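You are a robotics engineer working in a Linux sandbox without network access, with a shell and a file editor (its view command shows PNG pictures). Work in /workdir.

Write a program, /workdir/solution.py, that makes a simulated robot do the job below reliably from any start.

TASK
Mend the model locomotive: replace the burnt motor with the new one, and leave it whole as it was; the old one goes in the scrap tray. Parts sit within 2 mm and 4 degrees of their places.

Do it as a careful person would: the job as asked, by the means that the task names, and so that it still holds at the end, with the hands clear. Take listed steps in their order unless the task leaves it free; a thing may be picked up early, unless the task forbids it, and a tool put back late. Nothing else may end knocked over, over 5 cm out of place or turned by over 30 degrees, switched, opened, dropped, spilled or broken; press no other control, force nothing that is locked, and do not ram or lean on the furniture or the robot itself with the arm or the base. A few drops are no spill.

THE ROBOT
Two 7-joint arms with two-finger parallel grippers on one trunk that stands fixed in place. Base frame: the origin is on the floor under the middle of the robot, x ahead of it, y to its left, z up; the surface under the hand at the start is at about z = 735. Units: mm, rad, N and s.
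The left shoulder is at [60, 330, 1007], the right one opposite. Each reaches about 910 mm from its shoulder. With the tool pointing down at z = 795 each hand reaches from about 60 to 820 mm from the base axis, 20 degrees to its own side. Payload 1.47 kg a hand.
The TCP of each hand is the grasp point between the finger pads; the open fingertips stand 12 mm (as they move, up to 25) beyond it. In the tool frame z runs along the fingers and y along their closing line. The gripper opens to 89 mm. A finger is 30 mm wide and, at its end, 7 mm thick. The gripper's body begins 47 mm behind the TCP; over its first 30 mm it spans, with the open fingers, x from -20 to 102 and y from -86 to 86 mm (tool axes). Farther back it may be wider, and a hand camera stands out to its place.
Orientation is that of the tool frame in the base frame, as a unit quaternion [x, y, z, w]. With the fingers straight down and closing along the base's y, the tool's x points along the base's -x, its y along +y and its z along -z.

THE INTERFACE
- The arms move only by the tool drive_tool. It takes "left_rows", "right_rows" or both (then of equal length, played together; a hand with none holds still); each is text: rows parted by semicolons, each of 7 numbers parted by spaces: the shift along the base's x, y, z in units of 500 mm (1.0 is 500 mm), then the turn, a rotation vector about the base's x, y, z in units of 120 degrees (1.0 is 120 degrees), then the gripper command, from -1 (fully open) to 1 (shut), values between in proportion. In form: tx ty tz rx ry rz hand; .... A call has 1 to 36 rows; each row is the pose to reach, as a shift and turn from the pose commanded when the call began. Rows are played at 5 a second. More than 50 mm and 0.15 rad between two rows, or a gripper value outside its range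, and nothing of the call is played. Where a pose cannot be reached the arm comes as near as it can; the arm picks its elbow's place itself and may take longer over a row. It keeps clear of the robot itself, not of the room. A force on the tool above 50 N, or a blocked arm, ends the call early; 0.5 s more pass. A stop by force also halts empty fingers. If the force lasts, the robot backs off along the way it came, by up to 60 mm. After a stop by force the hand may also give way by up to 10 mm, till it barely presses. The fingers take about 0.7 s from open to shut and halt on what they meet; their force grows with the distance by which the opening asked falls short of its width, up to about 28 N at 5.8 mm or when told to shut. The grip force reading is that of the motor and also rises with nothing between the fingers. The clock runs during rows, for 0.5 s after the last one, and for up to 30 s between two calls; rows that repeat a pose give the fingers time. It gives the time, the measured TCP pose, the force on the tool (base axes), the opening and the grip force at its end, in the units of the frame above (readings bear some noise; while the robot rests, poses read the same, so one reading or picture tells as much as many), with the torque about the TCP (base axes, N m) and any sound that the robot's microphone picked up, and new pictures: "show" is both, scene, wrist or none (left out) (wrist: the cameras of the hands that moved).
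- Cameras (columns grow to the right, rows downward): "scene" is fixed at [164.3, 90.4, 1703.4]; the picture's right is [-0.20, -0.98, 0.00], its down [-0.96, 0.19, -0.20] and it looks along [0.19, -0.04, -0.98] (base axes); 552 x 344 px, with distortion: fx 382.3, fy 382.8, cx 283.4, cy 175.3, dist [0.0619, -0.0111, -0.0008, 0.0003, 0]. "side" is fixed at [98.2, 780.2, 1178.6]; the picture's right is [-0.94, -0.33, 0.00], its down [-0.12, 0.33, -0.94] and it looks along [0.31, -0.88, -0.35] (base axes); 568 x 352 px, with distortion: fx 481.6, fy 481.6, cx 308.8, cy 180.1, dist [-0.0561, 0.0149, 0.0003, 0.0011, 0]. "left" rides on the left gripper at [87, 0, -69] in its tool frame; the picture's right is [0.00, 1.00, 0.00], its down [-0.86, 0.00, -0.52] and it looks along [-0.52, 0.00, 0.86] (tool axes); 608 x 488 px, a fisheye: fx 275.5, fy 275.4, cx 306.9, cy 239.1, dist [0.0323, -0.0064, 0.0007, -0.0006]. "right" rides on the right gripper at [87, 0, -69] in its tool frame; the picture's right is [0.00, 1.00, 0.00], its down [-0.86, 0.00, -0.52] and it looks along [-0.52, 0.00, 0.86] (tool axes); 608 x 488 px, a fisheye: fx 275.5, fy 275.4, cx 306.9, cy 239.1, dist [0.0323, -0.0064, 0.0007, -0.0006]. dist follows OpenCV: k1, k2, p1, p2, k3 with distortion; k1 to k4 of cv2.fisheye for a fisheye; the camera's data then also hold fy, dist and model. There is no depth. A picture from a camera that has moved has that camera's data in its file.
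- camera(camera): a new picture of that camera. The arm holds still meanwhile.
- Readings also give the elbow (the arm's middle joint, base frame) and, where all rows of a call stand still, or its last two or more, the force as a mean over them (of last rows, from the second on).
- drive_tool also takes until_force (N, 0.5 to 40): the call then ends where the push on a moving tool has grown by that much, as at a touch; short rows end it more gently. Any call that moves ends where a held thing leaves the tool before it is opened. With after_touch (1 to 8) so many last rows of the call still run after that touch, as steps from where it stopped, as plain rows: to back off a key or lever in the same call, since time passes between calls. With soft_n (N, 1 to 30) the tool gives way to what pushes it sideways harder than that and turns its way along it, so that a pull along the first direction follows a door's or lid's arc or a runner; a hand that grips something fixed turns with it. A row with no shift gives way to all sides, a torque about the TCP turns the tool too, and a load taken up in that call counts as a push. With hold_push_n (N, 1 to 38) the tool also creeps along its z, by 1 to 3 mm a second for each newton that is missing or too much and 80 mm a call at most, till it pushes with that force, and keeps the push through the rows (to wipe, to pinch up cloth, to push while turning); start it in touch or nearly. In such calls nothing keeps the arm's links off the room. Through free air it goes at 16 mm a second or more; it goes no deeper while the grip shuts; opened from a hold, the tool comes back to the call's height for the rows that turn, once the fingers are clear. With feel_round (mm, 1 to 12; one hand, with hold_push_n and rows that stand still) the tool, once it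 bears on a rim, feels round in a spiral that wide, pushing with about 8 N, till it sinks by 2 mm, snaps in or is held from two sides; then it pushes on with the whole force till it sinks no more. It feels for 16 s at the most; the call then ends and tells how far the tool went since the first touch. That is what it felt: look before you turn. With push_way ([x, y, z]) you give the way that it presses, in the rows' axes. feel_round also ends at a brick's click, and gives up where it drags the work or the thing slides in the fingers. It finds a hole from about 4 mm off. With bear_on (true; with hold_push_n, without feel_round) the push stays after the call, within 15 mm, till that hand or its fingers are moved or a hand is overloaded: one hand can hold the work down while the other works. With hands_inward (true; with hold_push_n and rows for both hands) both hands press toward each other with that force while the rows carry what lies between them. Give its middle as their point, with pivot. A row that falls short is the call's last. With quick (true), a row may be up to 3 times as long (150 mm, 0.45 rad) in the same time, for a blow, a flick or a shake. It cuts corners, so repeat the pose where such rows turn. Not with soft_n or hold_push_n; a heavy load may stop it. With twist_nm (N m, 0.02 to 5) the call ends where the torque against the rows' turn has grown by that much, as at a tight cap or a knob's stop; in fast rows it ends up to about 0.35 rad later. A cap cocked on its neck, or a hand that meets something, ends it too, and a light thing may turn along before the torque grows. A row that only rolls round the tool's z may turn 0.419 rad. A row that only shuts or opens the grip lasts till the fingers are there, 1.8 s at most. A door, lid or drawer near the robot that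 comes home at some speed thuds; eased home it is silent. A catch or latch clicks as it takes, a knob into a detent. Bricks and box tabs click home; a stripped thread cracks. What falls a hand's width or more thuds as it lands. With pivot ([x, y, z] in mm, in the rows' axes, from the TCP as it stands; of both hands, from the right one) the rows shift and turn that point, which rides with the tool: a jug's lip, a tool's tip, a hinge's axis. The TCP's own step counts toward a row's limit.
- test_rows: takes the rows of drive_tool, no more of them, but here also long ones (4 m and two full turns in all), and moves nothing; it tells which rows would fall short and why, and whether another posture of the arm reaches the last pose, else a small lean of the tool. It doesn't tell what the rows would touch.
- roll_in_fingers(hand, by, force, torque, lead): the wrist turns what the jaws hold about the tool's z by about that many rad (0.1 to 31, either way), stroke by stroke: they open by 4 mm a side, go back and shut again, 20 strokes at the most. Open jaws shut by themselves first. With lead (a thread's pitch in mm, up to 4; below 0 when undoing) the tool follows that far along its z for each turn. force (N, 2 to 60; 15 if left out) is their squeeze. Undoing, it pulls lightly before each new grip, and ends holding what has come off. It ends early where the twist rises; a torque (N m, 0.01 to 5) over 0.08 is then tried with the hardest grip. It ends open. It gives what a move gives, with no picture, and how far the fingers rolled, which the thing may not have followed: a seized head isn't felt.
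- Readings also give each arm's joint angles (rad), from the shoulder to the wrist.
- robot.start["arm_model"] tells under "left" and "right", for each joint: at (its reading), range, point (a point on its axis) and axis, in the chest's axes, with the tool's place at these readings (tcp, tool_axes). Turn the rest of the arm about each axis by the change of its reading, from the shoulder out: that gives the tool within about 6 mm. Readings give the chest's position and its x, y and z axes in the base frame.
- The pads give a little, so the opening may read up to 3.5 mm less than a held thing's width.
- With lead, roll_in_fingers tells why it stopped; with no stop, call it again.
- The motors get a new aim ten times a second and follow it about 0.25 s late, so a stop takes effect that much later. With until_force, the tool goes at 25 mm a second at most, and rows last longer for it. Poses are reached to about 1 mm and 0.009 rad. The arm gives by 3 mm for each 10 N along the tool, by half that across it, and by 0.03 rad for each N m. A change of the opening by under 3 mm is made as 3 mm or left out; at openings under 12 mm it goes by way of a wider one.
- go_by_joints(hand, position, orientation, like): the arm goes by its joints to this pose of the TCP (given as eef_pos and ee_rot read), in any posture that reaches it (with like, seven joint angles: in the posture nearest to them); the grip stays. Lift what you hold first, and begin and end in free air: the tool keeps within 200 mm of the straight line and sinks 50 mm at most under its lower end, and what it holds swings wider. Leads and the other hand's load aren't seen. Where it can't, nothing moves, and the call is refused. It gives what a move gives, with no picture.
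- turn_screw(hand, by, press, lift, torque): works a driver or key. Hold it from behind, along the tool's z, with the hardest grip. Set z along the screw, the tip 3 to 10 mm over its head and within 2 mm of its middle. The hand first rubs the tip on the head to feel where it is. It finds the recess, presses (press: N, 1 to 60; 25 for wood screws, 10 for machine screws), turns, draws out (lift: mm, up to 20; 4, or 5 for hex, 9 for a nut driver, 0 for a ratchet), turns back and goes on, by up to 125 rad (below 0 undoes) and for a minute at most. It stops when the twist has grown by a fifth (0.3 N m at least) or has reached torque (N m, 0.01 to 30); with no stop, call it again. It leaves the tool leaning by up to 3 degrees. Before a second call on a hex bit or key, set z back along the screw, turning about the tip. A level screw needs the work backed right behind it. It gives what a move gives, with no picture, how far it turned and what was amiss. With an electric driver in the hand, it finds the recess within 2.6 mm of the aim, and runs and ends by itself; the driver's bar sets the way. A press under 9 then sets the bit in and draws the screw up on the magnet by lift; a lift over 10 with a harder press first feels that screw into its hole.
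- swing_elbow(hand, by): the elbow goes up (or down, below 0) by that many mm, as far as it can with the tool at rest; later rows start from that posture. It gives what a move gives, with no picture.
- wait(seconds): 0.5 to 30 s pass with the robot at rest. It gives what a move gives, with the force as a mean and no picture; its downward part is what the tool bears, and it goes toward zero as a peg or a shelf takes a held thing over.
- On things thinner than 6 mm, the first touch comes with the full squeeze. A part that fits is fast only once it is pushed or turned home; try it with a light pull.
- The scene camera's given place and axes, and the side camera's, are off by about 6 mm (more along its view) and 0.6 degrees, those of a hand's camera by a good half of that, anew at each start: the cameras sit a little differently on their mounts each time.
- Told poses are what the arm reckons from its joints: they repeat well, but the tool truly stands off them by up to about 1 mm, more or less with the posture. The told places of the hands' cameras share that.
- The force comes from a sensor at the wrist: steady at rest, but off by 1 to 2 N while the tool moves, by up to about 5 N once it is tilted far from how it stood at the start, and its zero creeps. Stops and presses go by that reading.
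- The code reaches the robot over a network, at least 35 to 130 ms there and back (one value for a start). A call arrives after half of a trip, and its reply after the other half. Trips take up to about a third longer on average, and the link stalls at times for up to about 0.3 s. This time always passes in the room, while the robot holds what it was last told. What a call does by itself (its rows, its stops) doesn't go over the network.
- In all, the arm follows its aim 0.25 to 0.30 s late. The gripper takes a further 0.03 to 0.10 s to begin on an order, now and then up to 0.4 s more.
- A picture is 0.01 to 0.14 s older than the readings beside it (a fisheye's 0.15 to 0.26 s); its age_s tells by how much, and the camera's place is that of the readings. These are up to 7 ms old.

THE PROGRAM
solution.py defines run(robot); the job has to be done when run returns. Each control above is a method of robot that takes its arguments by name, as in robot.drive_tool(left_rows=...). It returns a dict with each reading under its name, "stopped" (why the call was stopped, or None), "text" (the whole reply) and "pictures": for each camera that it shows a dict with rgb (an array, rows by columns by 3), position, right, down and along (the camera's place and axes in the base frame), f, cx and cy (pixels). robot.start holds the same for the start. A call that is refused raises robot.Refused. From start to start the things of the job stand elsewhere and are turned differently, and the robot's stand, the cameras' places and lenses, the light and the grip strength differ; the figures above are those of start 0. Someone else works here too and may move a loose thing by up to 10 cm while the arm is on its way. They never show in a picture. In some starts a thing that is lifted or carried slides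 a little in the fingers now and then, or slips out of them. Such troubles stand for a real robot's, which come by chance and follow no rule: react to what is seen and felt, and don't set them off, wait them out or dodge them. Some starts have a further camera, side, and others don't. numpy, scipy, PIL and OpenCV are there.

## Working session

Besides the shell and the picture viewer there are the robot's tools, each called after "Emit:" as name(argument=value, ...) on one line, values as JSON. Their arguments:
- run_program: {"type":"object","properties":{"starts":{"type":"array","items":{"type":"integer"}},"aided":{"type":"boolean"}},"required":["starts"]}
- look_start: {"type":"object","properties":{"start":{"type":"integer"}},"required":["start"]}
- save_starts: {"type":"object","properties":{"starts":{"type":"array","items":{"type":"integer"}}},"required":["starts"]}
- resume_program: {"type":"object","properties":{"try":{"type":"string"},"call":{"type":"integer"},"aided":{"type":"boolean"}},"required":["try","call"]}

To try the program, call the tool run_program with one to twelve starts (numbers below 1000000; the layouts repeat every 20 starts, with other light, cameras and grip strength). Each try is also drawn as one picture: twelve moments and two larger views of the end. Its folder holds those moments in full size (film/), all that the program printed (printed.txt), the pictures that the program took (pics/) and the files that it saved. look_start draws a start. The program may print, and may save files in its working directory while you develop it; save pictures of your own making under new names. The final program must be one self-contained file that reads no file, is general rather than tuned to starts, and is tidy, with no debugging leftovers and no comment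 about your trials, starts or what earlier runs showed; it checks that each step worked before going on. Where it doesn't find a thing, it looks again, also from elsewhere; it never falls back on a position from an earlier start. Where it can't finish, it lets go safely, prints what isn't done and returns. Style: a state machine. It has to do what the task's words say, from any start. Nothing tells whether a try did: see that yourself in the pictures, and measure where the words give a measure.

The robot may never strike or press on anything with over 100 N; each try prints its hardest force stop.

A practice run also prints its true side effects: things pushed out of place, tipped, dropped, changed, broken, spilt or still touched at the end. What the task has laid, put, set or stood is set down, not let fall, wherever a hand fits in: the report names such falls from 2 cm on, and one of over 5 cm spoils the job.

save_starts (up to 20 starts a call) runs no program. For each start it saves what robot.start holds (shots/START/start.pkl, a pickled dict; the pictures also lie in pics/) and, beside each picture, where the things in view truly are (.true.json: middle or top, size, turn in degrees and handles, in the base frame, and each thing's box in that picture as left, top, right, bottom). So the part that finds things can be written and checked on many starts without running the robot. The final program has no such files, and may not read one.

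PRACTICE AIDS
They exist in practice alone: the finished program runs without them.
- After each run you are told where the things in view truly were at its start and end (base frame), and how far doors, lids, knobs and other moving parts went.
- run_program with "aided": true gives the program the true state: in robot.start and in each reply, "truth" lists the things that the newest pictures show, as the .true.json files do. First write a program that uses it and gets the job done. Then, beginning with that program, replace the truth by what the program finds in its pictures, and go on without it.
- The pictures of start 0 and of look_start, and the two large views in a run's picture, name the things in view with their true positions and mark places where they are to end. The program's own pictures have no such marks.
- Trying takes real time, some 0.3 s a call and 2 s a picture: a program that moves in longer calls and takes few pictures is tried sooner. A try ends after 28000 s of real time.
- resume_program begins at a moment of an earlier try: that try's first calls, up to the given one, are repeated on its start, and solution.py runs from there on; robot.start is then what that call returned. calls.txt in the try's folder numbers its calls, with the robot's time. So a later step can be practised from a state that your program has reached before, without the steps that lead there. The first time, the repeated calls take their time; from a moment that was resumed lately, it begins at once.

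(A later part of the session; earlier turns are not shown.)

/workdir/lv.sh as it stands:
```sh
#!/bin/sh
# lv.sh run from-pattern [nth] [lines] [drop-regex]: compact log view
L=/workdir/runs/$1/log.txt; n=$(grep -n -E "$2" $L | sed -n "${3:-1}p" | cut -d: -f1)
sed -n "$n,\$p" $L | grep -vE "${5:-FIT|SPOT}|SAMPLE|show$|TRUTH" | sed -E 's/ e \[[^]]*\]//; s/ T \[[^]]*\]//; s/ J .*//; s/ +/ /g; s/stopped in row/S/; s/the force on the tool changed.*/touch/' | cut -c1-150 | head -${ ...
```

Emit:
run_program(starts=[112,113,114,115,116,117,118,119,120,121,122,123])

```text
start 112: the program ran to its end; ended at 570 s after 384 calls; force stops 0; side effects: none; picture: runs/041_start112/film.png
truly, at the start (base frame, mm): new motor middle [490.0, -204.0, 754.0], turned 179.0 degrees; locomotive shell middle [500.0, -35.0, 790.0], turned -90.0 degrees; scrap tray top [385.0, 130.0, 748.0], turned -90.0 degrees; blue lead middle [590.0, 371.0, 737.0]; locomotive chassis middle [500.0, -35.0, 770.0], turned -90.0 degrees; yellow lead middle [675.0, 371.0, 737.0]; scrap tray middle [385.0, 130.0, 756.0], turned -90.0 degrees; locomotive leaflet middle [717.0, -35.0, 877.0], turned -90.0 degrees; cream project board middle [560.0, -35.0, 749.0], turned -90.0 degrees; blue plug middle [570.0, 525.0, 741.0], turned -180.0 degrees; blue plug middle [610.0, 525.0, 741.0], turned -180.0 degrees; yellow plug middle [655.0, 525.0, 741.0], turned -180.0 degrees; yellow plug middle [695.0, 525.0, 741.0], turned -180.0 degrees
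truly, at the end (base frame, mm): new motor middle [499.0, -35.0, 775.0], turned 90.0 degrees; locomotive shell middle [499.0, -35.0, 790.0], turned -90.0 degrees; burnt motor middle [385.0, 130.0, 758.0], turned -90.0 degrees; scrap tray top [385.0, 130.0, 748.0], turned -90.0 degrees; scrap tray middle [385.0, 130.0, 756.0], turned -90.0 degrees; blue lead middle [590.0, 371.0, 737.0]; locomotive chassis middle [499.0, -35.0, 770.0], turned -90.0 degrees; yellow lead middle [675.0, 371.0, 737.0]; cream project board middle [560.0, -35.0, 749.0], turned -90.0 degrees; blue plug middle [570.0, 525.0, 741.0], turned -180.0 degrees; blue plug middle [610.0, 525.0, 741.0], turned -180.0 degrees; yellow plug middle [655.0, 525.0, 741.0], turned -180.0 degrees; yellow plug middle [695.0, 525.0, 741.0], turned -180.0 degrees; locomotive leaflet middle [717.0, -35.0, 877.0], turned -90.0 degrees
The locomotive is mended.

start 113: the program ran to its end; ended at 532 s after 367 calls; force stops 0; side effects: none; picture: runs/041_start113/film.png
truly, at the start (base frame, mm): new motor middle [297.0, -74.0, 754.0], turned -34.0 degrees; locomotive shell middle [450.0, 65.0, 790.0], turned -90.0 degrees; scrap tray top [335.0, 230.0, 748.0], turned -90.0 degrees; scrap tray middle [335.0, 230.0, 756.0], turned -90.0 degrees; locomotive chassis middle [450.0, 65.0, 770.0], turned -90.0 degrees; locomotive leaflet middle [667.0, 65.0, 877.0], turned -90.0 degrees; cream project board middle [510.0, 65.0, 749.0], turned -90.0 degrees; blue lead middle [540.0, 471.0, 737.0]
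truly, at the end (base frame, mm): new motor middle [449.0, 64.0, 775.0], turned -90.0 degrees; locomotive shell middle [449.0, 64.0, 790.0], turned -90.0 degrees; burnt motor middle [335.0, 229.0, 758.0], turned -90.0 degrees; scrap tray top [335.0, 230.0, 748.0], turned -90.0 degrees; scrap tray middle [335.0, 230.0, 756.0], turned -90.0 degrees; blue lead middle [540.0, 471.0, 737.0]; locomotive chassis middle [449.0, 64.0, 770.0], turned -90.0 degrees; yellow lead middle [625.0, 471.0, 737.0]; cream project board middle [510.0, 65.0, 749.0], turned -90.0 degrees; blue plug middle [520.0, 625.0, 741.0], turned -180.0 degrees; blue plug middle [560.0, 625.0, 741.0], turned -180.0 degrees; yellow plug middle [605.0, 625.0, 741.0], turned -180.0 degrees; yellow plug middle [645.0, 625.0, 741.0], turned -180.0 degrees; locomotive leaflet middle [667.0, 65.0, 877.0], turned -90.0 degrees
The locomotive is mended.

start 114: the program ran to its end; ended at 664 s after 403 calls; force stops 0; side effects: none; picture: runs/041_start114/film.png
truly, at the start (base frame, mm): new motor middle [361.0, -114.0, 754.0], turned -156.0 degrees; locomotive shell middle [400.0, 65.0, 790.0], turned -90.0 degrees; scrap tray top [283.0, 77.0, 748.0], turned -97.0 degrees; locomotive chassis middle [400.0, 65.0, 770.0], turned -90.0 degrees; scrap tray middle [283.0, 77.0, 756.0], turned -97.0 degrees; locomotive leaflet middle [617.0, 65.0, 877.0], turned -90.0 degrees; cream project board middle [460.0, 65.0, 749.0], turned -90.0 degrees; blue lead middle [490.0, 471.0, 737.0]; yellow lead middle [575.0, 471.0, 737.0]
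truly, at the end (base frame, mm): new motor middle [399.0, 64.0, 775.0], turned 90.0 degrees; locomotive shell middle [399.0, 64.0, 790.0], turned -90.0 degrees; burnt motor middle [283.0, 77.0, 758.0], turned -97.0 degrees; scrap tray top [283.0, 77.0, 748.0], turned -97.0 degrees; scrap tray middle [283.0, 77.0, 756.0], turned -97.0 degrees; locomotive chassis middle [399.0, 64.0, 770.0], turned -90.0 degrees; blue lead middle [490.0, 471.0, 737.0]; cream project board middle [460.0, 65.0, 749.0], turned -90.0 degrees; yellow lead middle [575.0, 471.0, 737.0]; blue plug middle [470.0, 625.0, 741.0], turned -180.0 degrees; blue plug middle [510.0, 625.0, 741.0], turned -180.0 degrees; locomotive leaflet middle [617.0, 65.0, 877.0], turned -90.0 degrees; yellow plug middle [555.0, 625.0, 741.0], turned -180.0 degrees; yellow plug middle [595.0, 625.0, 741.0], turned -180.0 degrees
The locomotive is mended.

start 115: the program ran to its end; ended at 566 s after 372 calls; force stops 0; side effects: none; picture: runs/041_start115/film.png
truly, at the start (base frame, mm): new motor middle [440.0, -199.0, 754.0], turned 141.0 degrees; locomotive shell middle [500.0, -35.0, 790.0], turned -90.0 degrees; scrap tray top [385.0, 130.0, 748.0], turned -90.0 degrees; scrap tray middle [385.0, 130.0, 756.0], turned -90.0 degrees; locomotive chassis middle [500.0, -35.0, 770.0], turned -90.0 degrees; cream project board middle [560.0, -35.0, 749.0], turned -90.0 degrees; locomotive leaflet middle [717.0, -35.0, 877.0], turned -90.0 degrees; blue lead middle [590.0, 371.0, 737.0]
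truly, at the end (base frame, mm): new motor middle [499.0, -35.0, 775.0], turned 91.0 degrees; locomotive shell middle [499.0, -35.0, 790.0], turned -90.0 degrees; burnt motor middle [385.0, 130.0, 758.0], turned -90.0 degrees; scrap tray top [385.0, 130.0, 748.0], turned -90.0 degrees; scrap tray middle [385.0, 130.0, 756.0], turned -90.0 degrees; blue lead middle [590.0, 371.0, 737.0]; locomotive chassis middle [499.0, -35.0, 770.0], turned -90.0 degrees; yellow lead middle [675.0, 371.0, 737.0]; cream project board middle [560.0, -35.0, 749.0], turned -90.0 degrees; blue plug middle [570.0, 525.0, 741.0], turned -180.0 degrees; blue plug middle [610.0, 525.0, 741.0], turned -180.0 degrees; yellow plug middle [655.0, 525.0, 741.0], turned -180.0 degrees; yellow plug middle [695.0, 525.0, 741.0], turned -180.0 degrees; locomotive leaflet middle [717.0, -35.0, 877.0], turned -90.0 degrees
The locomotive is mended.

start 116: the program ran to its end; ended at 745 s after 485 calls; force stops 0; side effects: none; picture: runs/041_start116/film.png
truly, at the start (base frame, mm): new motor middle [504.0, -108.0, 754.0], turned -121.0 degrees; locomotive shell middle [450.0, -85.0, 790.0], turned -90.0 degrees; scrap tray top [349.0, -54.0, 748.0], turned 79.0 degrees; locomotive chassis middle [450.0, -85.0, 770.0], turned -90.0 degrees; cream project board middle [510.0, -85.0, 749.0], turned -90.0 degrees; locomotive leaflet middle [667.0, -85.0, 877.0], turned -90.0 degrees; scrap tray middle [349.0, -54.0, 756.0], turned 79.0 degrees
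truly, at the end (base frame, mm): new motor middle [450.0, -85.0, 775.0], turned -90.0 degrees; locomotive shell middle [450.0, -85.0, 790.0], turned -90.0 degrees; burnt motor middle [349.0, -54.0, 758.0], turned -101.0 degrees; scrap tray top [349.0, -54.0, 748.0], turned 79.0 degrees; scrap tray middle [349.0, -54.0, 756.0], turned 79.0 degrees; locomotive chassis middle [450.0, -85.0, 770.0], turned -90.0 degrees; blue lead middle [540.0, 321.0, 737.0]; cream project board middle [510.0, -85.0, 749.0], turned -90.0 degrees; yellow lead middle [625.0, 321.0, 737.0]; blue plug middle [520.0, 475.0, 741.0], turned -180.0 degrees; blue plug middle [560.0, 475.0, 741.0], turned -180.0 degrees; locomotive leaflet middle [671.0, -86.0, 877.0], turned -91.0 degrees; yellow plug middle [605.0, 475.0, 741.0], turned -180.0 degrees; yellow plug middle [645.0, 475.0, 741.0], turned -180.0 degrees
carry: the right hand was stopped: stopped in row 2 (right hand): the held thing left the tool; the commanded pose is now the measured one
carry: the right hand was stopped: stopped in row 4 (right hand): the held thing left the tool; the commanded pose is now the measured one
The locomotive is mended.

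start 117: the program ran to its end; ended at 575 s after 378 calls; force stops 0; side effects: none; picture: runs/041_start117/film.png
truly, at the start (base frame, mm): new motor middle [292.0, -89.0, 754.0], turned -145.0 degrees; locomotive shell middle [450.0, -35.0, 790.0], turned -90.0 degrees; scrap tray top [335.0, 130.0, 748.0], turned -90.0 degrees; scrap tray middle [335.0, 130.0, 756.0], turned -90.0 degrees; locomotive chassis middle [450.0, -35.0, 770.0], turned -90.0 degrees; cream project board middle [510.0, -35.0, 749.0], turned -90.0 degrees; locomotive leaflet middle [667.0, -35.0, 877.0], turned -90.0 degrees
truly, at the end (base frame, mm): new motor middle [450.0, -34.0, 775.0], turned 89.0 degrees; locomotive shell middle [450.0, -35.0, 790.0], turned -91.0 degrees; burnt motor middle [335.0, 130.0, 758.0], turned -91.0 degrees; scrap tray top [335.0, 130.0, 748.0], turned -90.0 degrees; scrap tray middle [335.0, 130.0, 756.0], turned -90.0 degrees; blue lead middle [540.0, 371.0, 737.0]; locomotive chassis middle [450.0, -35.0, 770.0], turned -91.0 degrees; yellow lead middle [625.0, 371.0, 737.0]; cream project board middle [510.0, -35.0, 749.0], turned -90.0 degrees; blue plug middle [520.0, 525.0, 741.0], turned -180.0 degrees; blue plug middle [560.0, 525.0, 741.0], turned -180.0 degrees; yellow plug middle [605.0, 525.0, 741.0], turned -180.0 degrees; yellow plug middle [645.0, 525.0, 741.0], turned -180.0 degrees; locomotive leaflet middle [667.0, -35.0, 877.0], turned -90.0 degrees
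The locomotive is mended.

start 118: the program ran to its end; ended at 565 s after 377 calls; force stops 0; side effects: none; picture: runs/041_start118/film.png
truly, at the start (base frame, mm): new motor middle [294.0, -11.0, 754.0], turned 124.0 degrees; locomotive shell middle [400.0, 65.0, 790.0], turned -90.0 degrees; scrap tray top [285.0, 230.0, 748.0], turned -90.0 degrees; locomotive leaflet middle [617.0, 65.0, 877.0], turned -90.0 degrees; locomotive chassis middle [400.0, 65.0, 770.0], turned -90.0 degrees; scrap tray middle [285.0, 230.0, 756.0], turned -90.0 degrees; cream project board middle [460.0, 65.0, 749.0], turned -90.0 degrees; blue lead middle [490.0, 471.0, 737.0]; yellow lead middle [575.0, 471.0, 737.0]; blue plug middle [470.0, 625.0, 741.0], turned -180.0 degrees; blue plug middle [510.0, 625.0, 741.0], turned -180.0 degrees; yellow plug middle [555.0, 625.0, 741.0], turned -180.0 degrees; yellow plug middle [595.0, 625.0, 741.0], turned -180.0 degrees
truly, at the end (base frame, mm): new motor middle [399.0, 64.0, 775.0], turned 91.0 degrees; locomotive shell middle [399.0, 64.0, 790.0], turned -90.0 degrees; burnt motor middle [285.0, 230.0, 758.0], turned -90.0 degrees; scrap tray top [285.0, 230.0, 748.0], turned -90.0 degrees; scrap tray middle [285.0, 230.0, 756.0], turned -90.0 degrees; blue lead middle [490.0, 471.0, 737.0]; locomotive chassis middle [399.0, 64.0, 770.0], turned -90.0 degrees; yellow lead middle [575.0, 471.0, 737.0]; cream project board middle [460.0, 65.0, 749.0], turned -90.0 degrees; blue plug middle [470.0, 625.0, 741.0], turned -180.0 degrees; blue plug middle [510.0, 625.0, 741.0], turned -180.0 degrees; yellow plug middle [555.0, 625.0, 741.0], turned -180.0 degrees; yellow plug middle [595.0, 625.0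, 741.0], turned -180.0 degrees; locomotive leaflet middle [617.0, 65.0, 877.0], turned -90.0 degrees
The locomotive is mended.

start 119: the program ran to its end; ended at 601 s after 414 calls; force stops 0; side effects: none; picture: runs/041_start119/film.png
truly, at the start (base frame, mm): new motor middle [287.0, -44.0, 754.0], turned 38.0 degrees; locomotive shell middle [450.0, 65.0, 790.0], turned -90.0 degrees; scrap tray top [334.0, 66.0, 748.0], turned 78.0 degrees; locomotive chassis middle [450.0, 65.0, 770.0], turned -90.0 degrees; cream project board middle [510.0, 65.0, 749.0], turned -90.0 degrees; scrap tray middle [334.0, 66.0, 756.0], turned 78.0 degrees; locomotive leaflet middle [667.0, 65.0, 877.0], turned -90.0 degrees; blue lead middle [540.0, 471.0, 737.0]
truly, at the end (base frame, mm): new motor middle [449.0, 65.0, 775.0], turned -90.0 degrees; locomotive shell middle [449.0, 65.0, 790.0], turned -90.0 degrees; burnt motor middle [334.0, 66.0, 758.0], turned -102.0 degrees; scrap tray top [334.0, 66.0, 748.0], turned 78.0 degrees; scrap tray middle [334.0, 66.0, 756.0], turned 78.0 degrees; locomotive chassis middle [449.0, 65.0, 770.0], turned -90.0 degrees; blue lead middle [540.0, 471.0, 737.0]; cream project board middle [510.0, 65.0, 749.0], turned -90.0 degrees; yellow lead middle [625.0, 471.0, 737.0]; blue plug middle [520.0, 624.0, 741.0], turned 180.0 degrees; blue plug middle [560.0, 624.0, 741.0], turned -180.0 degrees; locomotive leaflet middle [667.0, 65.0, 877.0], turned -90.0 degrees; yellow plug middle [605.0, 624.0, 741.0], turned -180.0 degrees; yellow plug middle [645.0, 624.0, 741.0], turned 180.0 degrees
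carry: the right hand was stopped: stopped in row 4 (right hand): the held thing left the tool; the commanded pose is now the measured one
The locomotive is mended.

start 120: the program ran to its end; ended at 792 s after 529 calls; force stops 0; side effects: none; picture: runs/041_start120/film.png
truly, at the start (base frame, mm): new motor middle [389.0, -29.0, 754.0], turned -175.0 degrees; locomotive shell middle [450.0, 15.0, 790.0], turned -90.0 degrees; scrap tray top [335.0, 180.0, 748.0], turned -90.0 degrees; scrap tray middle [335.0, 180.0, 756.0], turned -90.0 degrees; locomotive chassis middle [450.0, 15.0, 770.0], turned -90.0 degrees; cream project board middle [510.0, 15.0, 749.0], turned -90.0 degrees; locomotive leaflet middle [667.0, 15.0, 877.0], turned -90.0 degrees; blue lead middle [540.0, 421.0, 737.0]
truly, at the end (base frame, mm): new motor middle [449.0, 16.0, 775.0], turned 89.0 degrees; locomotive shell middle [449.0, 16.0, 790.0], turned -90.0 degrees; burnt motor middle [336.0, 180.0, 758.0], turned -91.0 degrees; scrap tray top [335.0, 180.0, 748.0], turned -90.0 degrees; scrap tray middle [335.0, 180.0, 756.0], turned -90.0 degrees; blue lead middle [540.0, 421.0, 737.0]; locomotive chassis middle [449.0, 16.0, 770.0], turned -90.0 degrees; yellow lead middle [625.0, 421.0, 737.0]; cream project board middle [510.0, 15.0, 749.0], turned -90.0 degrees; blue plug middle [520.0, 575.0, 741.0], turned -180.0 degrees; blue plug middle [560.0, 575.0, 741.0], turned -180.0 degrees; yellow plug middle [605.0, 575.0, 741.0], turned -180.0 degrees; yellow plug middle [645.0, 575.0, 741.0], turned -180.0 degrees; locomotive leaflet middle [667.0, 15.0, 877.0], turned -90.0 degrees
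press: the decoder stands 0.7 mm too high
The locomotive is mended.

start 121: the program ran to its end; ended at 583 s after 380 calls; force stops 0; side effects: none; picture: runs/041_start121/film.png
truly, at the start (base frame, mm): new motor middle [343.0, -204.0, 754.0], turned -172.0 degrees; locomotive shell middle [400.0, -35.0, 790.0], turned -90.0 degrees; scrap tray top [295.0, -42.0, 748.0], turned 119.0 degrees; locomotive leaflet middle [617.0, -35.0, 877.0], turned -90.0 degrees; locomotive chassis middle [400.0, -35.0, 770.0], turned -90.0 degrees; cream project board middle [460.0, -35.0, 749.0], turned -90.0 degrees; scrap tray middle [295.0, -42.0, 756.0], turned 119.0 degrees; blue lead middle [490.0, 371.0, 737.0]; yellow lead middle [575.0, 371.0, 737.0]
truly, at the end (base frame, mm): new motor middle [399.0, -35.0, 775.0], turned 90.0 degrees; locomotive shell middle [399.0, -35.0, 790.0], turned -90.0 degrees; burnt motor middle [296.0, -42.0, 758.0], turned -61.0 degrees; scrap tray top [295.0, -42.0, 748.0], turned 119.0 degrees; scrap tray middle [295.0, -42.0, 756.0], turned 119.0 degrees; locomotive chassis middle [399.0, -35.0, 770.0], turned -90.0 degrees; blue lead middle [490.0, 371.0, 737.0]; cream project board middle [460.0, -35.0, 749.0], turned -90.0 degrees; yellow lead middle [575.0, 371.0, 737.0]; blue plug middle [470.0, 525.0, 741.0], turned -180.0 degrees; blue plug middle [510.0, 525.0, 741.0], turned -180.0 degrees; locomotive leaflet middle [617.0, -35.0, 877.0], turned -90.0 degrees; yellow plug middle [555.0, 525.0, 741.0], turned -180.0 degrees; yellow plug middle [595.0, 525.0, 741.0], turned -180.0 degrees
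carry: the right hand was stopped: stopped in row 9 (right hand): the held thing left the tool; the commanded pose is now the measured one
The locomotive is mended.

start 122: the program ran to its end; ended at 542 s after 374 calls; force stops 0; side effects: none; picture: runs/041_start122/film.png
truly, at the start (base frame, mm): new motor middle [469.0, -49.0, 754.0], turned 96.0 degrees; locomotive shell middle [400.0, 15.0, 790.0], turned -90.0 degrees; scrap tray top [307.0, 53.0, 748.0], turned 93.0 degrees; locomotive chassis middle [400.0, 15.0, 770.0], turned -90.0 degrees; locomotive leaflet middle [617.0, 15.0, 877.0], turned -90.0 degrees; cream project board middle [460.0, 15.0, 749.0], turned -90.0 degrees; scrap tray middle [307.0, 53.0, 756.0], turned 93.0 degrees; blue lead middle [490.0, 421.0, 737.0]; yellow lead middle [575.0, 421.0, 737.0]
truly, at the end (base frame, mm): new motor middle [399.0, 15.0, 775.0], turned 91.0 degrees; locomotive shell middle [399.0, 15.0, 790.0], turned -90.0 degrees; burnt motor middle [307.0, 53.0, 758.0], turned -87.0 degrees; scrap tray top [307.0, 53.0, 748.0], turned 93.0 degrees; scrap tray middle [307.0, 53.0, 756.0], turned 93.0 degrees; locomotive chassis middle [399.0, 15.0, 770.0], turned -90.0 degrees; blue lead middle [490.0, 421.0, 737.0]; cream project board middle [460.0, 15.0, 749.0], turned -90.0 degrees; yellow lead middle [575.0, 421.0, 737.0]; blue plug middle [470.0, 575.0, 741.0], turned -180.0 degrees; locomotive leaflet middle [617.0, 15.0, 877.0], turned -90.0 degrees; blue plug middle [510.0, 575.0, 741.0], turned -180.0 degrees; yellow plug middle [555.0, 575.0, 741.0], turned -180.0 degrees; yellow plug middle [595.0, 575.0, 741.0], turned -180.0 degrees
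The locomotive is mended.

start 123: the program ran to its end; ended at 755 s after 498 calls; force stops 0; side effects: none; picture: runs/041_start123/film.png
truly, at the start (base frame, mm): new motor middle [240.0, -97.0, 754.0], turned 122.0 degrees; locomotive shell middle [400.0, -35.0, 790.0], turned -90.0 degrees; scrap tray top [285.0, 130.0, 748.0], turned -90.0 degrees; locomotive leaflet middle [617.0, -35.0, 877.0], turned -90.0 degrees; scrap tray middle [285.0, 130.0, 756.0], turned -90.0 degrees; locomotive chassis middle [400.0, -35.0, 770.0], turned -90.0 degrees; cream project board middle [460.0, -35.0, 749.0], turned -90.0 degrees; blue lead middle [490.0, 371.0, 737.0]; yellow lead middle [575.0, 371.0, 737.0]
truly, at the end (base frame, mm): new motor middle [400.0, -34.0, 775.0], turned 90.0 degrees; locomotive shell middle [400.0, -34.0, 790.0], turned -90.0 degrees; burnt motor middle [286.0, 130.0, 758.0], turned -90.0 degrees; scrap tray top [285.0, 130.0, 748.0], turned -90.0 degrees; scrap tray middle [285.0, 130.0, 756.0], turned -90.0 degrees; blue lead middle [490.0, 371.0, 737.0]; locomotive chassis middle [400.0, -34.0, 770.0], turned -90.0 degrees; yellow lead middle [575.0, 371.0, 737.0]; cream project board middle [460.0, -35.0, 749.0], turned -90.0 degrees; blue plug middle [470.0, 524.0, 741.0], turned 180.0 degrees; blue plug middle [510.0, 524.0, 741.0], turned -180.0 degrees; yellow plug middle [555.0, 524.0, 741.0], turned -180.0 degrees; yellow plug middle [595.0, 524.0, 741.0], turned 180.0 degrees; locomotive leaflet middle [619.0, -34.0, 877.0], turned -90.0 degrees
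The locomotive is mended.
```

```bash
cd /workdir; for s in 116 120 123; do echo "== $s"; grep -E "^STATE|TROUBLE" runs/041_start$s/log.txt | sed -E 's/ J .*//; s/STATE //; s/ t=([0-9]+)\.[0-9]/@\1/' | grep -v choose | cut -c1-70 | tr '\n' ';'; echo; done
```

```text
== 116
find_locomotive None@0;measure_locomotive None@14;survey None@58;locate shell@64;grip shell@68;pull_off shell@74;carry shell@117;set_down shell@125;locate decoder@137;grip decoder@141;pull_off decoder@147;carry decoder@177;set_down decoder@184;locate weight@195;grip weight@200;carry weight@206;set_down weight@213;locate burnt motor@223;grip burnt motor@227;pull_off burnt motor@233;carry burnt motor@274;TROUBLE carry the right hand was stopped: stopped in row 2 (right hand;recover burnt motor@275;survey burnt motor@277;search burnt motor@282;grip burnt motor@307;pull_off burnt motor@319;carry burnt motor@355;set_down burnt motor@367;search burnt motor@375;locate new motor@402;grip new motor@412;carry new motor@418;lay_in new motor@423;press new motor@441;locate weight@474;grip weight@494;carry weight@500;TROUBLE carry the right hand was stopped: stopped in row 4 (right hand;recover weight@502;survey weight@504;search weight@511;locate weight@539;grip weight@548;carry weight@553;lay_in weight@557;press weight@579;locate decoder@589;grip decoder@594;carry decoder@600;lay_in decoder@606;press decoder@625;locate shell@651;grip shell@656;carry shell@663;lay_in shell@668;press shell@695;inspect shell@731;withdraw burnt motor@742;
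== 120
find_locomotive None@0;measure_locomotive None@13;survey None@56;locate shell@62;grip shell@66;pull_off shell@73;carry shell@113;set_down shell@121;locate decoder@133;grip decoder@138;pull_off decoder@144;carry decoder@170;set_down decoder@176;locate weight@187;grip weight@192;carry weight@198;set_down weight@206;locate burnt motor@217;grip burnt motor@222;pull_off burnt motor@228;carry burnt motor@263;set_down burnt motor@278;locate new motor@289;grip new motor@294;carry new motor@300;lay_in new motor@307;press new motor@326;locate weight@362;grip weight@367;carry weight@374;lay_in weight@379;press weight@400;locate decoder@413;grip decoder@419;carry decoder@425;lay_in decoder@430;press decoder@448;TROUBLE press the decoder stands 0.7 mm too high;recover decoder@531;survey decoder@533;locate decoder@538;grip decoder@543;pull_off decoder@548;carry decoder@588;set_down decoder@595;locate decoder@606;grip decoder@609;carry decoder@615;lay_in decoder@621;press decoder@662;locate shell@689;grip shell@695;carry shell@701;lay_in shell@706;press shell@734;inspect shell@777;withdraw burnt motor@788;
== 123
find_locomotive None@0;measure_locomotive None@13;survey None@55;locate shell@61;grip shell@65;pull_off shell@72;carry shell@116;set_down shell@124;locate decoder@135;grip decoder@140;pull_off decoder@145;carry decoder@184;set_down decoder@192;locate weight@203;grip weight@208;carry weight@214;set_down weight@221;locate burnt motor@232;grip burnt motor@236;pull_off burnt motor@242;carry burnt motor@285;set_down burnt motor@299;locate new motor@309;grip new motor@313;carry new motor@319;lay_in new motor@326;press new motor@341;locate weight@384;search weight@403;grip weight@430;carry weight@451;set_down weight@460;search weight@478;locate weight@501;grip weight@507;carry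 weight@512;lay_in weight@516;press weight@538;locate decoder@549;grip decoder@554;carry decoder@560;lay_in decoder@565;press decoder@583;locate shell@652;grip shell@658;carry shell@665;lay_in shell@670;press shell@698;inspect shell@740;withdraw burnt motor@751;
```

View /workdir/runs/041_start123/film.png

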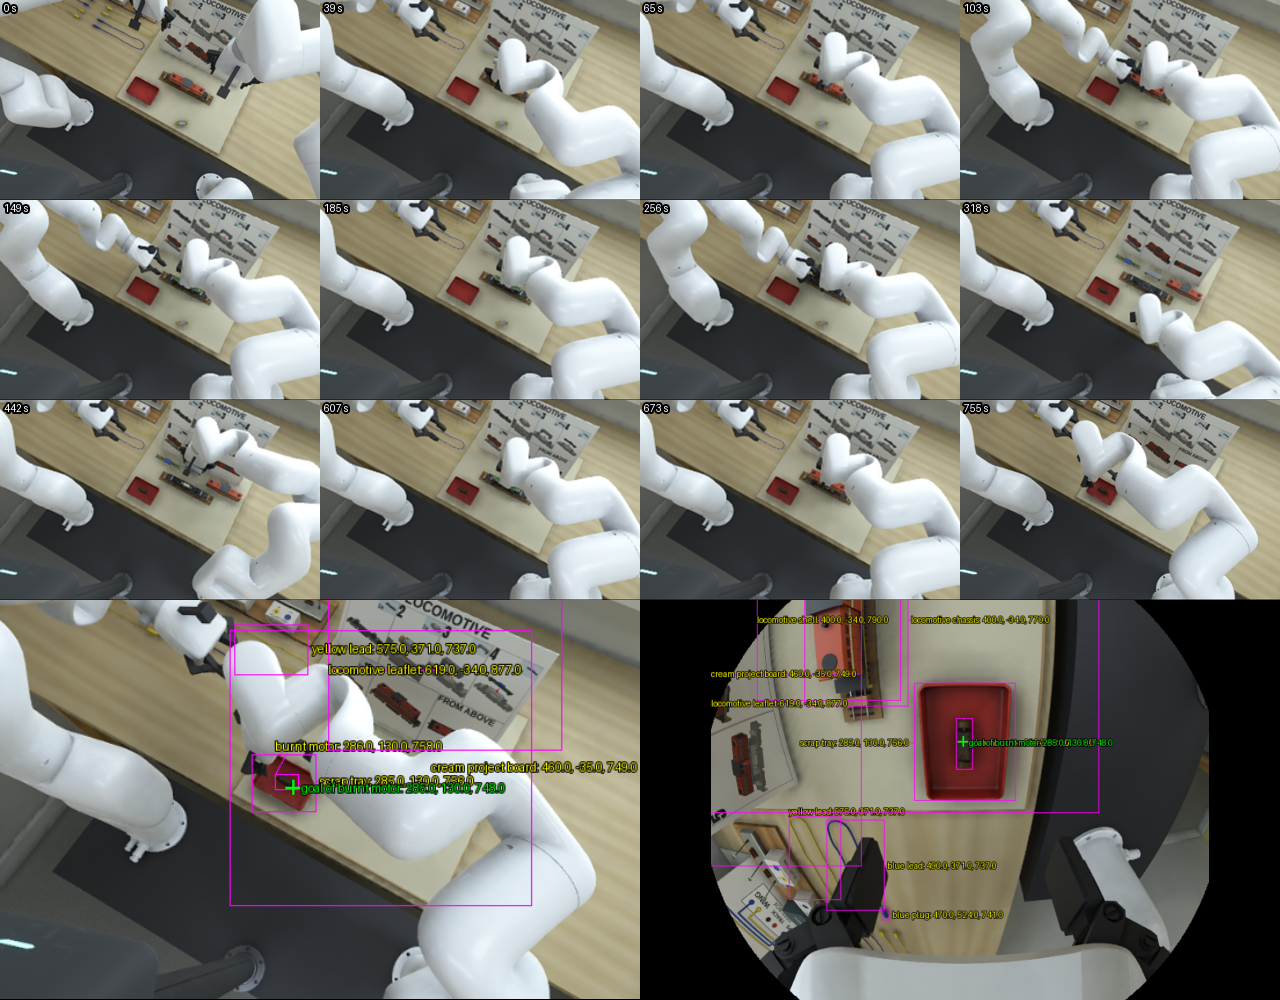

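```bash
cd /workdir; ./lv.sh 041_start123 "STATE locate weight" 2 62 "SPOT"| cut -c1-135
```

```text
STATE locate weight t=384.1
 249 r n3 [ 473. -23.8 815.1 -269.8 0.3 0.2] F [-0.1 -0.6 0.1] w 88.8 L0.4 
 250 r n1 [ 471.5 -25.1 815.9 -270.3 -0.4 -0.1] F [ 0.1 -0.7 0. ] w 88.8 L0.5 
 251 r n3 [ 471.8 -24.9 803. -269.8 0.2 0.1] F [-0.2 -0.6 0.2] w 88.8 L0.5 until_force
 FIT v25 h23 [501.5 -12.9 743.4 87.2 0. -0. ] chg [ 1.1 2.4 -0. 2.2 0. -0. ] sup 0.44 slack 7 0.7
 253 r n2 [ 471.9 -24.8 820.6 -269.8 0.2 0. ] F [-0.2 -0.7 0.2] w 88.8 L0.3 
 254 r n2 [ 502.1 -2.7 821.1 -272.8 0.2 -0. ] F [-1. -1. 1.2] w 88.8 L0.4 
 FIT v26 h23 [500.9 -18.7 743.4 87.5 -0. -0. ] chg [-0.5 0.2 0. -2.5 -0. -0. ] sup 0.30 slack 7 0.7
 256 r n12 [ 501.8 -3.1 997.8 -272.8 0.1 0.1] F [ 0. -0.5 0. ] w 88.8 L0.2 
 257 r n5 [ 379.2 -84.2 998.7 -270.2 -0. -0.2] F [-0.2 -0.5 0.3] w 88.8 L0.1 
 259 r n8 [ 508. -7. 828.9 -274.9 -0.1 0.3] F [-0.8 0. 1.3] w 88.8 L0.4 
 FIT v28 h23 [500.9 -23.3 743.4 87.5 -0. -0. ] chg [-5.6 -0.3 -0. -2.5 -0. -0. ] sup 0.98 slack 7 0.7
STATE choose weight t=403.0
STATE search weight t=403.0
 261 r n12 [ 507.5 -8.1 998.3 -274.9 -0.3 0.3] F [-0.1 -0.6 -0.3] w 88.8 L0.4 
 262 r n5 [ 379.4 -84.1 997.8 -270.3 -0.1 -0.4] F [-0.4 -0.8 -0.2] w 88.8 L0.4 
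 264 r n5 [ 329.2 36.4 999. -270.3 0.3 0.2] F [-0.1 -0.9 -0.1] w 88.8 L0.6 
 266 r n8 [ 309. -183.7 998.1 -269.8 -0.1 -0.1] F [-0.2 -0.4 0. ] w 88.8 L0.3 
 268 r n11 [ 414.7 47.2 829.8 -271.5 0.1 -0.2] F [-0.2 -0.9 0.1] w 88.8 L0.4 
 270 r n5 [ 503. -45. 831.2 -271.8 -0.2 0.2] F [-0.6 -0.5 0. ] w 88.8 L0.3 
 272 r n5 [ 506.2 84.1 831.1 -271.9 0.2 -0.3] F [ 0. -0.6 0. ] w 88.8 L0.3 
 274 r n4 [ 444.3 -3.9 830.6 -271.8 -0.2 0.2] F [-0.3 -0.8 0. ] w 88.8 L0.6 
 FIT v32 h18 [474.9 103.7 743.7 89.7 0. 0. ] chg [-0.1 -0.4 0.3 0.1 0. 0. ] sup 0.86 slack 7 0.7
 FIT v32 h23 [501. -23.3 743.4 87.2 0.1 0.2] chg [-1.5 -0. -0. 0.7 0.1 0.2] sup 0.85 slack 4 4
 FIT v32 h23 [489.2 -22.6 754.7 86.8 0.5 87. ] chg [-1.5 0.9 -0.4 -0.5 0.2 -3. ] sup 0.34 slack 4 4
 FIT v32 h23 [501. -23.3 766.7 87.1 0.2 179.2] chg [-1.5 -0. -0.3 -0.6 -0.2 -0.8] sup 0.46 slack 4 4
 FIT v32 h23 [513.6 -23.9 755. 87.3 0. -88.4] chg [-1.4 -1.2 -1.1 0. -0.8 1.6] sup 0.37 slack 4 4
STATE grip weight t=430.1
 276 r n18 [ 470.5 -13.3 817.9 -136.9 0. 0.3] F [-0.2 -0.9 -0.2] w 88.8 L0.3 
 277 r n18 [497.2 -22.9 805.3 -2.6 0.1 -0.3] F [-0.1 -0.5 0. ] w 88.8 L0.4 
 278 r n1 [497.5 -23.2 805.3 -2.7 0.1 -0.2] F [ 0. -0.7 -0.2] w 88.8 L0.5 
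 279 r n5 [496.8 -23.5 784.9 -2.9 -0.1 0.3] F [-0.1 -0.7 0.1] w 88.8 L0.6 until_force
 280 r n2 [496.9 -23.6 784.8 -2.9 -0.1 0.3] F [ 0. -0.7 0.2] w 88.8 L0.4 
 281 r n3 [497. -22.1 777.2 -2.7 0.1 -0.3] F [-0.1 -0.7 0.1] w 88.8 L0.5 until_force
 282 r n3 [497. -22.3 777.4 -2.7 0.1 -0.3] F [-0.3 -0.9 -0.1] w 81.9 L0.4 
 283 r n3 [496.9 -22.2 779. -2.7 0.1 -0.3] F [-0.1 -0.5 -1.1] w 81.9 L0.5 
 284 r n3 [496.9 -22.5 780.8 -2.7 0.1 -0.3] F [-0.2 -0.7 -1.2] w 81.9 L0.5 
 285 r n3 [496.8 -22.5 782.2 -2.7 0.1 -0.3] F [-0.1 -0.7 -1.2] w 81.9 L0.5 
STATE carry weight t=451.8
 286 r n4 [497.6 -22.6 828.3 -2.9 0.1 -0.3] F [-0.1 -0.6 -1.1] w 81.9 L0.4 
 287 r n16 [ 293.3 -118.4 827.1 -0.3 0.1 0.1] F [ 0.1 -0.9 -1.2] w 81.9 L0.7 
 288 r n1 [ 293.5 -119. 827.5 0.1 -0.1 -0.3] F [ 0. -0.6 -1.2] w 81.9 L0.5 
 289 r n7 [ 293.4 -118.2 797.1 -0.5 -0.1 0.3] F [ 0. -0.8 -1.2] w 81.9 L0.5 until_force
STATE set_down weight t=460.0
 290 r n1 [ 294.1 -119.2 796.8 0.1 0.3 0. ] F [ 0.1 -1. -1. ] w 81.9 L0.5 
 291 r n1 [ 292.9 -118.7 798. 0.1 -0.3 -0.2] F [ 0. -0.7 -1.3] w 81.9 L0.5 until_force
 292 r n34 [ 292.9 -118.7 777.7 0.1 -0.3 -0.2] F [-0.1 -0.2 0. ] w 81.9 L0.5 S 23 (right hand): touch
 293 r n3 [ 292.9 -118.7 777.7 0.1 -0.3 -0.2] F [-0.2 -0.6 0.1] w 88.8 L0.3 
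 294 r n3 [ 293.1 -118.7 809.1 0.1 -0.5 -0.2] F [ 0. -0.9 -0.7] w 88.8 L0.4 
STATE choose weight t=469.5
 295 r n4 [ 292.7 -118.6 947.7 0.1 -0.5 -0.1] F [ 0.2 -0.5 -0.4] w 88.8 L0.6 
 296 r n2 [ 329.6 -114.5 998.9 0.1 -0.3 -0.2] F [-0.2 -0.9 -0.3] w 88.8 L0.6 
 297 r swing [ 328.9 -113.9 998.3 -270. -0.1 -0.2] [0.625, -0.449, 0.045, 2.381, 0.021, 1.206, 2.229] 
STATE search weight t=478.6
 298 r n2 [ 379.3 -84. 998.1 -270. 0.2 0.2] F [ 0. -0.6 -0.5] w 88.8 L0.4 
 300 r n5 [ 329.8 37.1 998.6 -270.2 0.2 0.3] F [ 0. -0.7 -0.1] w 88.8 L0.2 
 302 r n8 [ 308.3 -184.1 998. -270.5 -0.2 0.1] F [-0.2 -0.6 -0.2] w 88.8 L0.5 
 304 r n8 [ 204.5 -51.6 831.5 -271.1 0.1 -0.2] F [-0.2 -0.8 -0.2] w 88.8 L0.6 
 306 r n5 [ 294. -143.6 831.8 -270.9 -0.3 0.2] F [ 0.1 -0.6 -0.2] w 88.8 L0.5 
 308 r n5 [ 385.4 -54.6 831.5 -270.9 -0.1 0.1] F [ 0.2 -0.5 -0.4] w 88.8 L0.5 
 310 r n4 [ 294.7 -13.6 831.2 -271.3 -0.1 -0.1] F [ 0.1 -0.8 -0.1] w 88.8 L0.5 
 FIT v39 h23 [ 296.3 -119. 743.8 90.1 -0.3 0.7] chg [-0.7 0.8 0.4 -1. -0.3 0.7] sup 0.81 slack 4 4
```

```bash
cd /workdir; ./lv.sh 041_start120 "STATE lay_in decoder" 1 90 "SPOT"| cut -c1-110 | sed -E 's/ w [0-9.]+ L[-0-9.]+//'
```

```text
STATE lay_in decoder t=430.5
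 FIT v29 h18 [450.3 14.6 796.9 89. 0.3 0.3] chg [-0.2 -0.2 0.9 -0.5 0.3 0. ] sup 0.75 slack 8 8
 272 r n2 [ 449.3 14.1 832.8 -270.5 0. 0.3] F [-0.5 -0.1 -0.1] 
 273 r n3 [ 449.5 15.3 828.5 -270. 0.3 -0.3] F [-0.4 0. -0.2] until_force
 274 r n3 [ 449.9 14.2 828.5 -270.5 -0.2 -0.2] F [-0.4 0.2 0.1] 
 275 r n3 [ 449.9 14.2 828.4 -270.5 -0.2 -0.2] F [-0.2 0.2 -0.1] 
 276 r n3 [ 449.8 14.1 827.4 -270.5 -0.2 -0.2] F [-0.4 0. -0.2] 
 277 r n3 [ 449.6 15.2 826.3 -270.5 -0.2 -0.2] F [-0.3 0.3 -0.3] 
 278 r n3 [ 449.9 14.2 825.3 -270.5 -0.2 -0.2] F [-0.4 0.3 -0.1] 
 279 r n3 [ 449.5 15.1 825. -270.5 -0.2 -0.2] F [-0.9 -0.7 1.5] 
 280 r n3 [ 449.6 14.4 824.6 -270.4 -0.4 -0.1] F [-1.4 0.6 1.5] 
 281 r n3 [ 449.6 14.4 824.6 -270.4 -0.4 -0.2] F [-1.5 -0.1 2.5] 
 282 r n3 [ 449.6 14.4 824.6 -270.4 -0.4 -0.2] F [-1.5 -0.2 2.4] 
 283 r n3 [ 449.5 14.3 823.4 -270.4 -0.4 -0.2] F [-0.4 0.2 -0.2] 
 284 r n3 [ 449.6 14.3 849.8 -270.4 -0.5 -0.2] F [-0.6 0. 0. ] 
STATE press decoder t=448.8
 285 r n1 [ 449.5 27.4 836.2 -270.5 0.2 -0. ] F [-0.2 0.4 0. ] 
 FIT v30 h18 [449.8 15.3 785.7 89.6 -0. -0. ] chg [ 0.2 0. 1. -0.1 -0. -0. ] sup 0.76 slack 5 1.5
 FIT v30 h19 [449.8 15. 770.7 89.6 -0. 0. ] chg [-0.1 -0.1 -0. -0. -0. 0. ] sup 0.91 slack 5 0.4
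 287 r n6 [ 450.2 15. 842. -270.4 0.2 -0. ] F [-0.4 0.2 -0.2] 
 288 r n3 [ 449.7 14.9 833. -270.4 0.2 -0. ] F [-0.3 0.1 0. ] 
 289 r n15 [ 449.8 15.3 829.1 -270.4 0.2 -0. ] F [-0.5 0. 0.1] S 6 (right hand): touch
 290 r n3 [ 450. 15.5 829. -270.4 0.1 -0.1] F [-0.3 0. 2. ] 
 291 r n3 [ 450.1 15.5 828.9 -270.4 0.1 -0.1] F [-0.9 -0.7 4.2] 
 292 r n3 [ 450.1 15.5 828.9 -270.4 0.1 -0.1] F [-0.9 -0.5 4.3] 
 293 r n3 [ 450. 15.5 828.9 -270.5 -0. -0.2] F [-0.4 -0.6 5.5] 
 294 r n3 [ 450. 15.5 828.8 -270.4 -0. -0.2] F [-1. 0.1 6.9] 
 295 r n3 [ 450. 15.5 828.8 -270.4 -0. -0.2] F [-1.8 -0.7 8.7] 
 296 r n3 [ 450.1 15.5 828.7 -270.4 -0. -0.2] F [-2.5 -1.1 10.3] 
 297 r n3 [ 449.7 15.2 827.7 -270.4 -0. -0.3] F [-1.3 -0.9 10.2] heard: snap
 298 r n3 [ 449.7 15.2 827.7 -270.4 -0.1 -0.2] F [-1.1 -0.8 11.4] 
 299 r n3 [ 449.5 15.1 827.7 -270.4 -0.2 -0.3] F [1.4 1.7 5.8] 
 300 r n3 [ 448.5 14.4 827.6 -270.4 -0.1 -0.1] F [0.7 1.6 3.6] 
 301 r n3 [ 448.2 14.4 827.6 -270.3 0. 0.2] F [0. 0.4 0.7] 
 302 r n3 [ 450.2 14.9 831.8 -270.3 0. 0.2] F [-0.3 0. 0. ] 
 303 r n13 [ 449.7 14.9 827.9 -270.3 0. 0.2] F [-0.4 0. 0.4] S 7 (right hand): touch
 304 r n3 [ 449.8 15. 827.8 -270.3 0. 0.2] F [-0.8 -0.4 2.1] 
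 305 r n3 [ 449.9 15. 827.8 -270.3 0. 0.2] F [-1.6 -1. 4.5] 
 306 r n3 [ 449.9 15. 827.8 -270.3 0. 0.2] F [-1.5 -1.1 4.6] 
 307 r n3 [ 449.9 15.1 827.8 -270.3 0. 0.2] F [-2.2 -1.6 6.3] 
 308 r n3 [ 449.8 15. 827.8 -270.5 -0. -0.2] F [-1.2 -1.3 7.4] 
 309 r n3 [ 449.9 15. 827.8 -270.4 -0.1 -0.1] F [-1.8 -0.6 8.8] 
 310 r n3 [ 449.8 15. 827.8 -270.4 -0.2 -0.2] F [-1.5 -0.7 11.5] 
 311 r n3 [ 449.8 15. 827.8 -270.4 -0.2 -0.2] F [-1.6 -0.8 11.5] 
 312 r n3 [ 449.8 15. 827.8 -270.4 -0.2 -0.2] F [-2.3 -1.6 13.4] 
 313 r n3 [ 449.8 15. 827.8 -270.5 -0.2 -0.3] F [-1.1 -1.3 14.5] 
 314 r n3 [ 449.8 15. 827.7 -270.5 -0.2 -0.4] F [-2. -1.7 16.2] 
 315 r n3 [ 449.8 15. 827.7 -270.5 -0.2 -0.4] F [-2.5 -2.4 18. ] 
 316 r n3 [ 449.7 15. 827.7 -270.4 -0.3 -0.5] F [-1.5 -0.6 18.8] 
 317 r n3 [ 449.7 15. 827.7 -270.4 -0.3 -0.5] F [-2.1 -1.2 20.7] 
 318 r n3 [ 449.7 15. 827.7 -270.4 -0.2 -0.6] F [-1. -1. 21.8] 
 319 r n3 [ 449.7 15. 827.7 -270.4 -0.2 -0.6] F [-1.7 -1.8 23.5] 
 320 r n3 [ 449.6 15. 827.7 -270.4 -0.5 -0.8] F [-1. 0. 24.2] 
 321 r n3 [ 449.6 15. 827.7 -270.4 -0.5 -0.8] F [-1.8 -0.5 25.9] 
 322 r n3 [ 449.6 15. 827.7 -270.4 -0.5 -0.8] F [-2.4 -1.3 28. ] 
 323 r n3 [ 449.6 15. 827.7 -270.4 -0.4 -0.9] F [-1.7 -1.2 28.9] 
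 324 r n3 [ 449.6 15. 827.7 -270.4 -0.4 -0.9] F [-2.1 -1.9 30.6] 
 325 r n3 [ 449.5 15. 827.7 -270.4 -0.5 -1.1] F [-1.2 -1.4 31.7] 
 326 r n3 [ 449.5 15. 827.7 -270.4 -0.5 -1.1] F [-2. -0.7 33.2] 
 327 r n3 [ 449.6 15. 827.7 -270.4 -0.5 -1.1] F [-2.7 -1.3 35. ] 
 328 r n3 [ 449.5 15. 827.7 -270.4 -0.6 -1.2] F [-1.8 -1.1 36. ] 
 329 r n3 [ 449.5 15. 827.7 -270.4 -0.6 -1.2] F [-2.6 -1.7 37.8] 
 330 r n3 [ 449.5 15. 827.7 -270.4 -0.7 -1.3] F [-1.5 -1.3 38.8] 
 331 r n3 [ 449.5 15. 827.6 -270.4 -0.6 -1.4] F [-2. -1.8 40.4] 
 332 r n3 [ 449.4 15. 827.7 -270.5 -0.7 -1.5] F [-1.2 -0.3 40.9] 
 333 r n3 [ 449.4 15. 827.6 -270.5 -0.7 -1.5] F [-1.8 -1.1 42.9] 
 334 r n3 [ 449.4 15. 827.7 -270.5 -0.7 -1.5] F [ 0.3 1.1 37.3] 
 335 r n3 [ 449.3 15. 827.7 -270.5 -0.7 -1.5] F [ 3.6 2.4 29.9] 
 336 r n3 [ 449.4 15. 827.7 -270.4 -0.6 -1.2] F [ 2.3 2.5 26.3] 
 337 r n3 [ 449.3 15. 827.8 -270.4 -0.5 -1.1] F [ 3.2 2.6 20.4] 
 338 r n3 [ 449.5 15. 827.8 -270.4 -0.5 -0.8] F [ 2.6 2.9 16.4] 
 339 r n3 [ 448.8 14.9 827.8 -270.4 -0.4 -0.6] F [ 2.5 2.8 10.9] 
 340 r n3 [ 448.8 14.9 827.9 -270.3 -0.2 -0.4] F [2.2 1.5 7.2] 
 341 r n3 [ 448.3 14.7 827.8 -270.4 -0.1 0.1] F [-0.6 0.8 3.8] 
 342 r n3 [ 448.3 14.7 827.8 -270.4 0. 0.2] F [-0.7 -0.2 2.9] 
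 343 r n3 [ 449.2 14.9 831.2 -270.4 -0. -0.3] F [-0.2 0.1 0.1] 
 344 r n13 [ 449.6 15. 827.9 -270.4 -0. -0.2] F [-0.3 0.1 0.2] S 6 (right hand): touch
 345 r n3 [ 449.6 15.1 827.9 -270.4 -0. -0.3] F [-0.8 -0.5 2.1] 
 346 r n1 [ 449.5 14.9 836.7 -270.4 -0. -0.3] F [-0.5 0.1 -0.1] 
TROUBLE press the decoder stands 0.7 mm too high
STATE recover decoder t=531.1
 347 l n1 [451.7 350.2 945.5 90.2 62. 0.3] F [ 0. 0.2 -0.3] 
 348 r n3 [ 449.2 14.7 872. -270.4 -0.1 -0.2] F [-0.5 0. -0.1] 
STATE survey decoder t=533.2
 349 r n9 [ 449.2 14.4 1001.2 -270.5 -0. -0.3] F [-0.4 0. 0.3] 
 350 r n2 [ 429.9 -34.9 1000.5 -270.5 0.1 0.1] F [-0.4 0.2 0. ] 
STATE choose decoder t=538.5
STATE locate decoder t=538.5
 352 r n6 [ 449.8 27.5 835.4 -270.4 0.1 0.1] F [-0.4 0.1 -0.2] 
 FIT v32 h18 [449.8 15. 785.2 89.7 0.1 0. ] chg [-0. -0. 0.5 0.1 0.1 0. ] sup 0.91 slack 5 1.5
```

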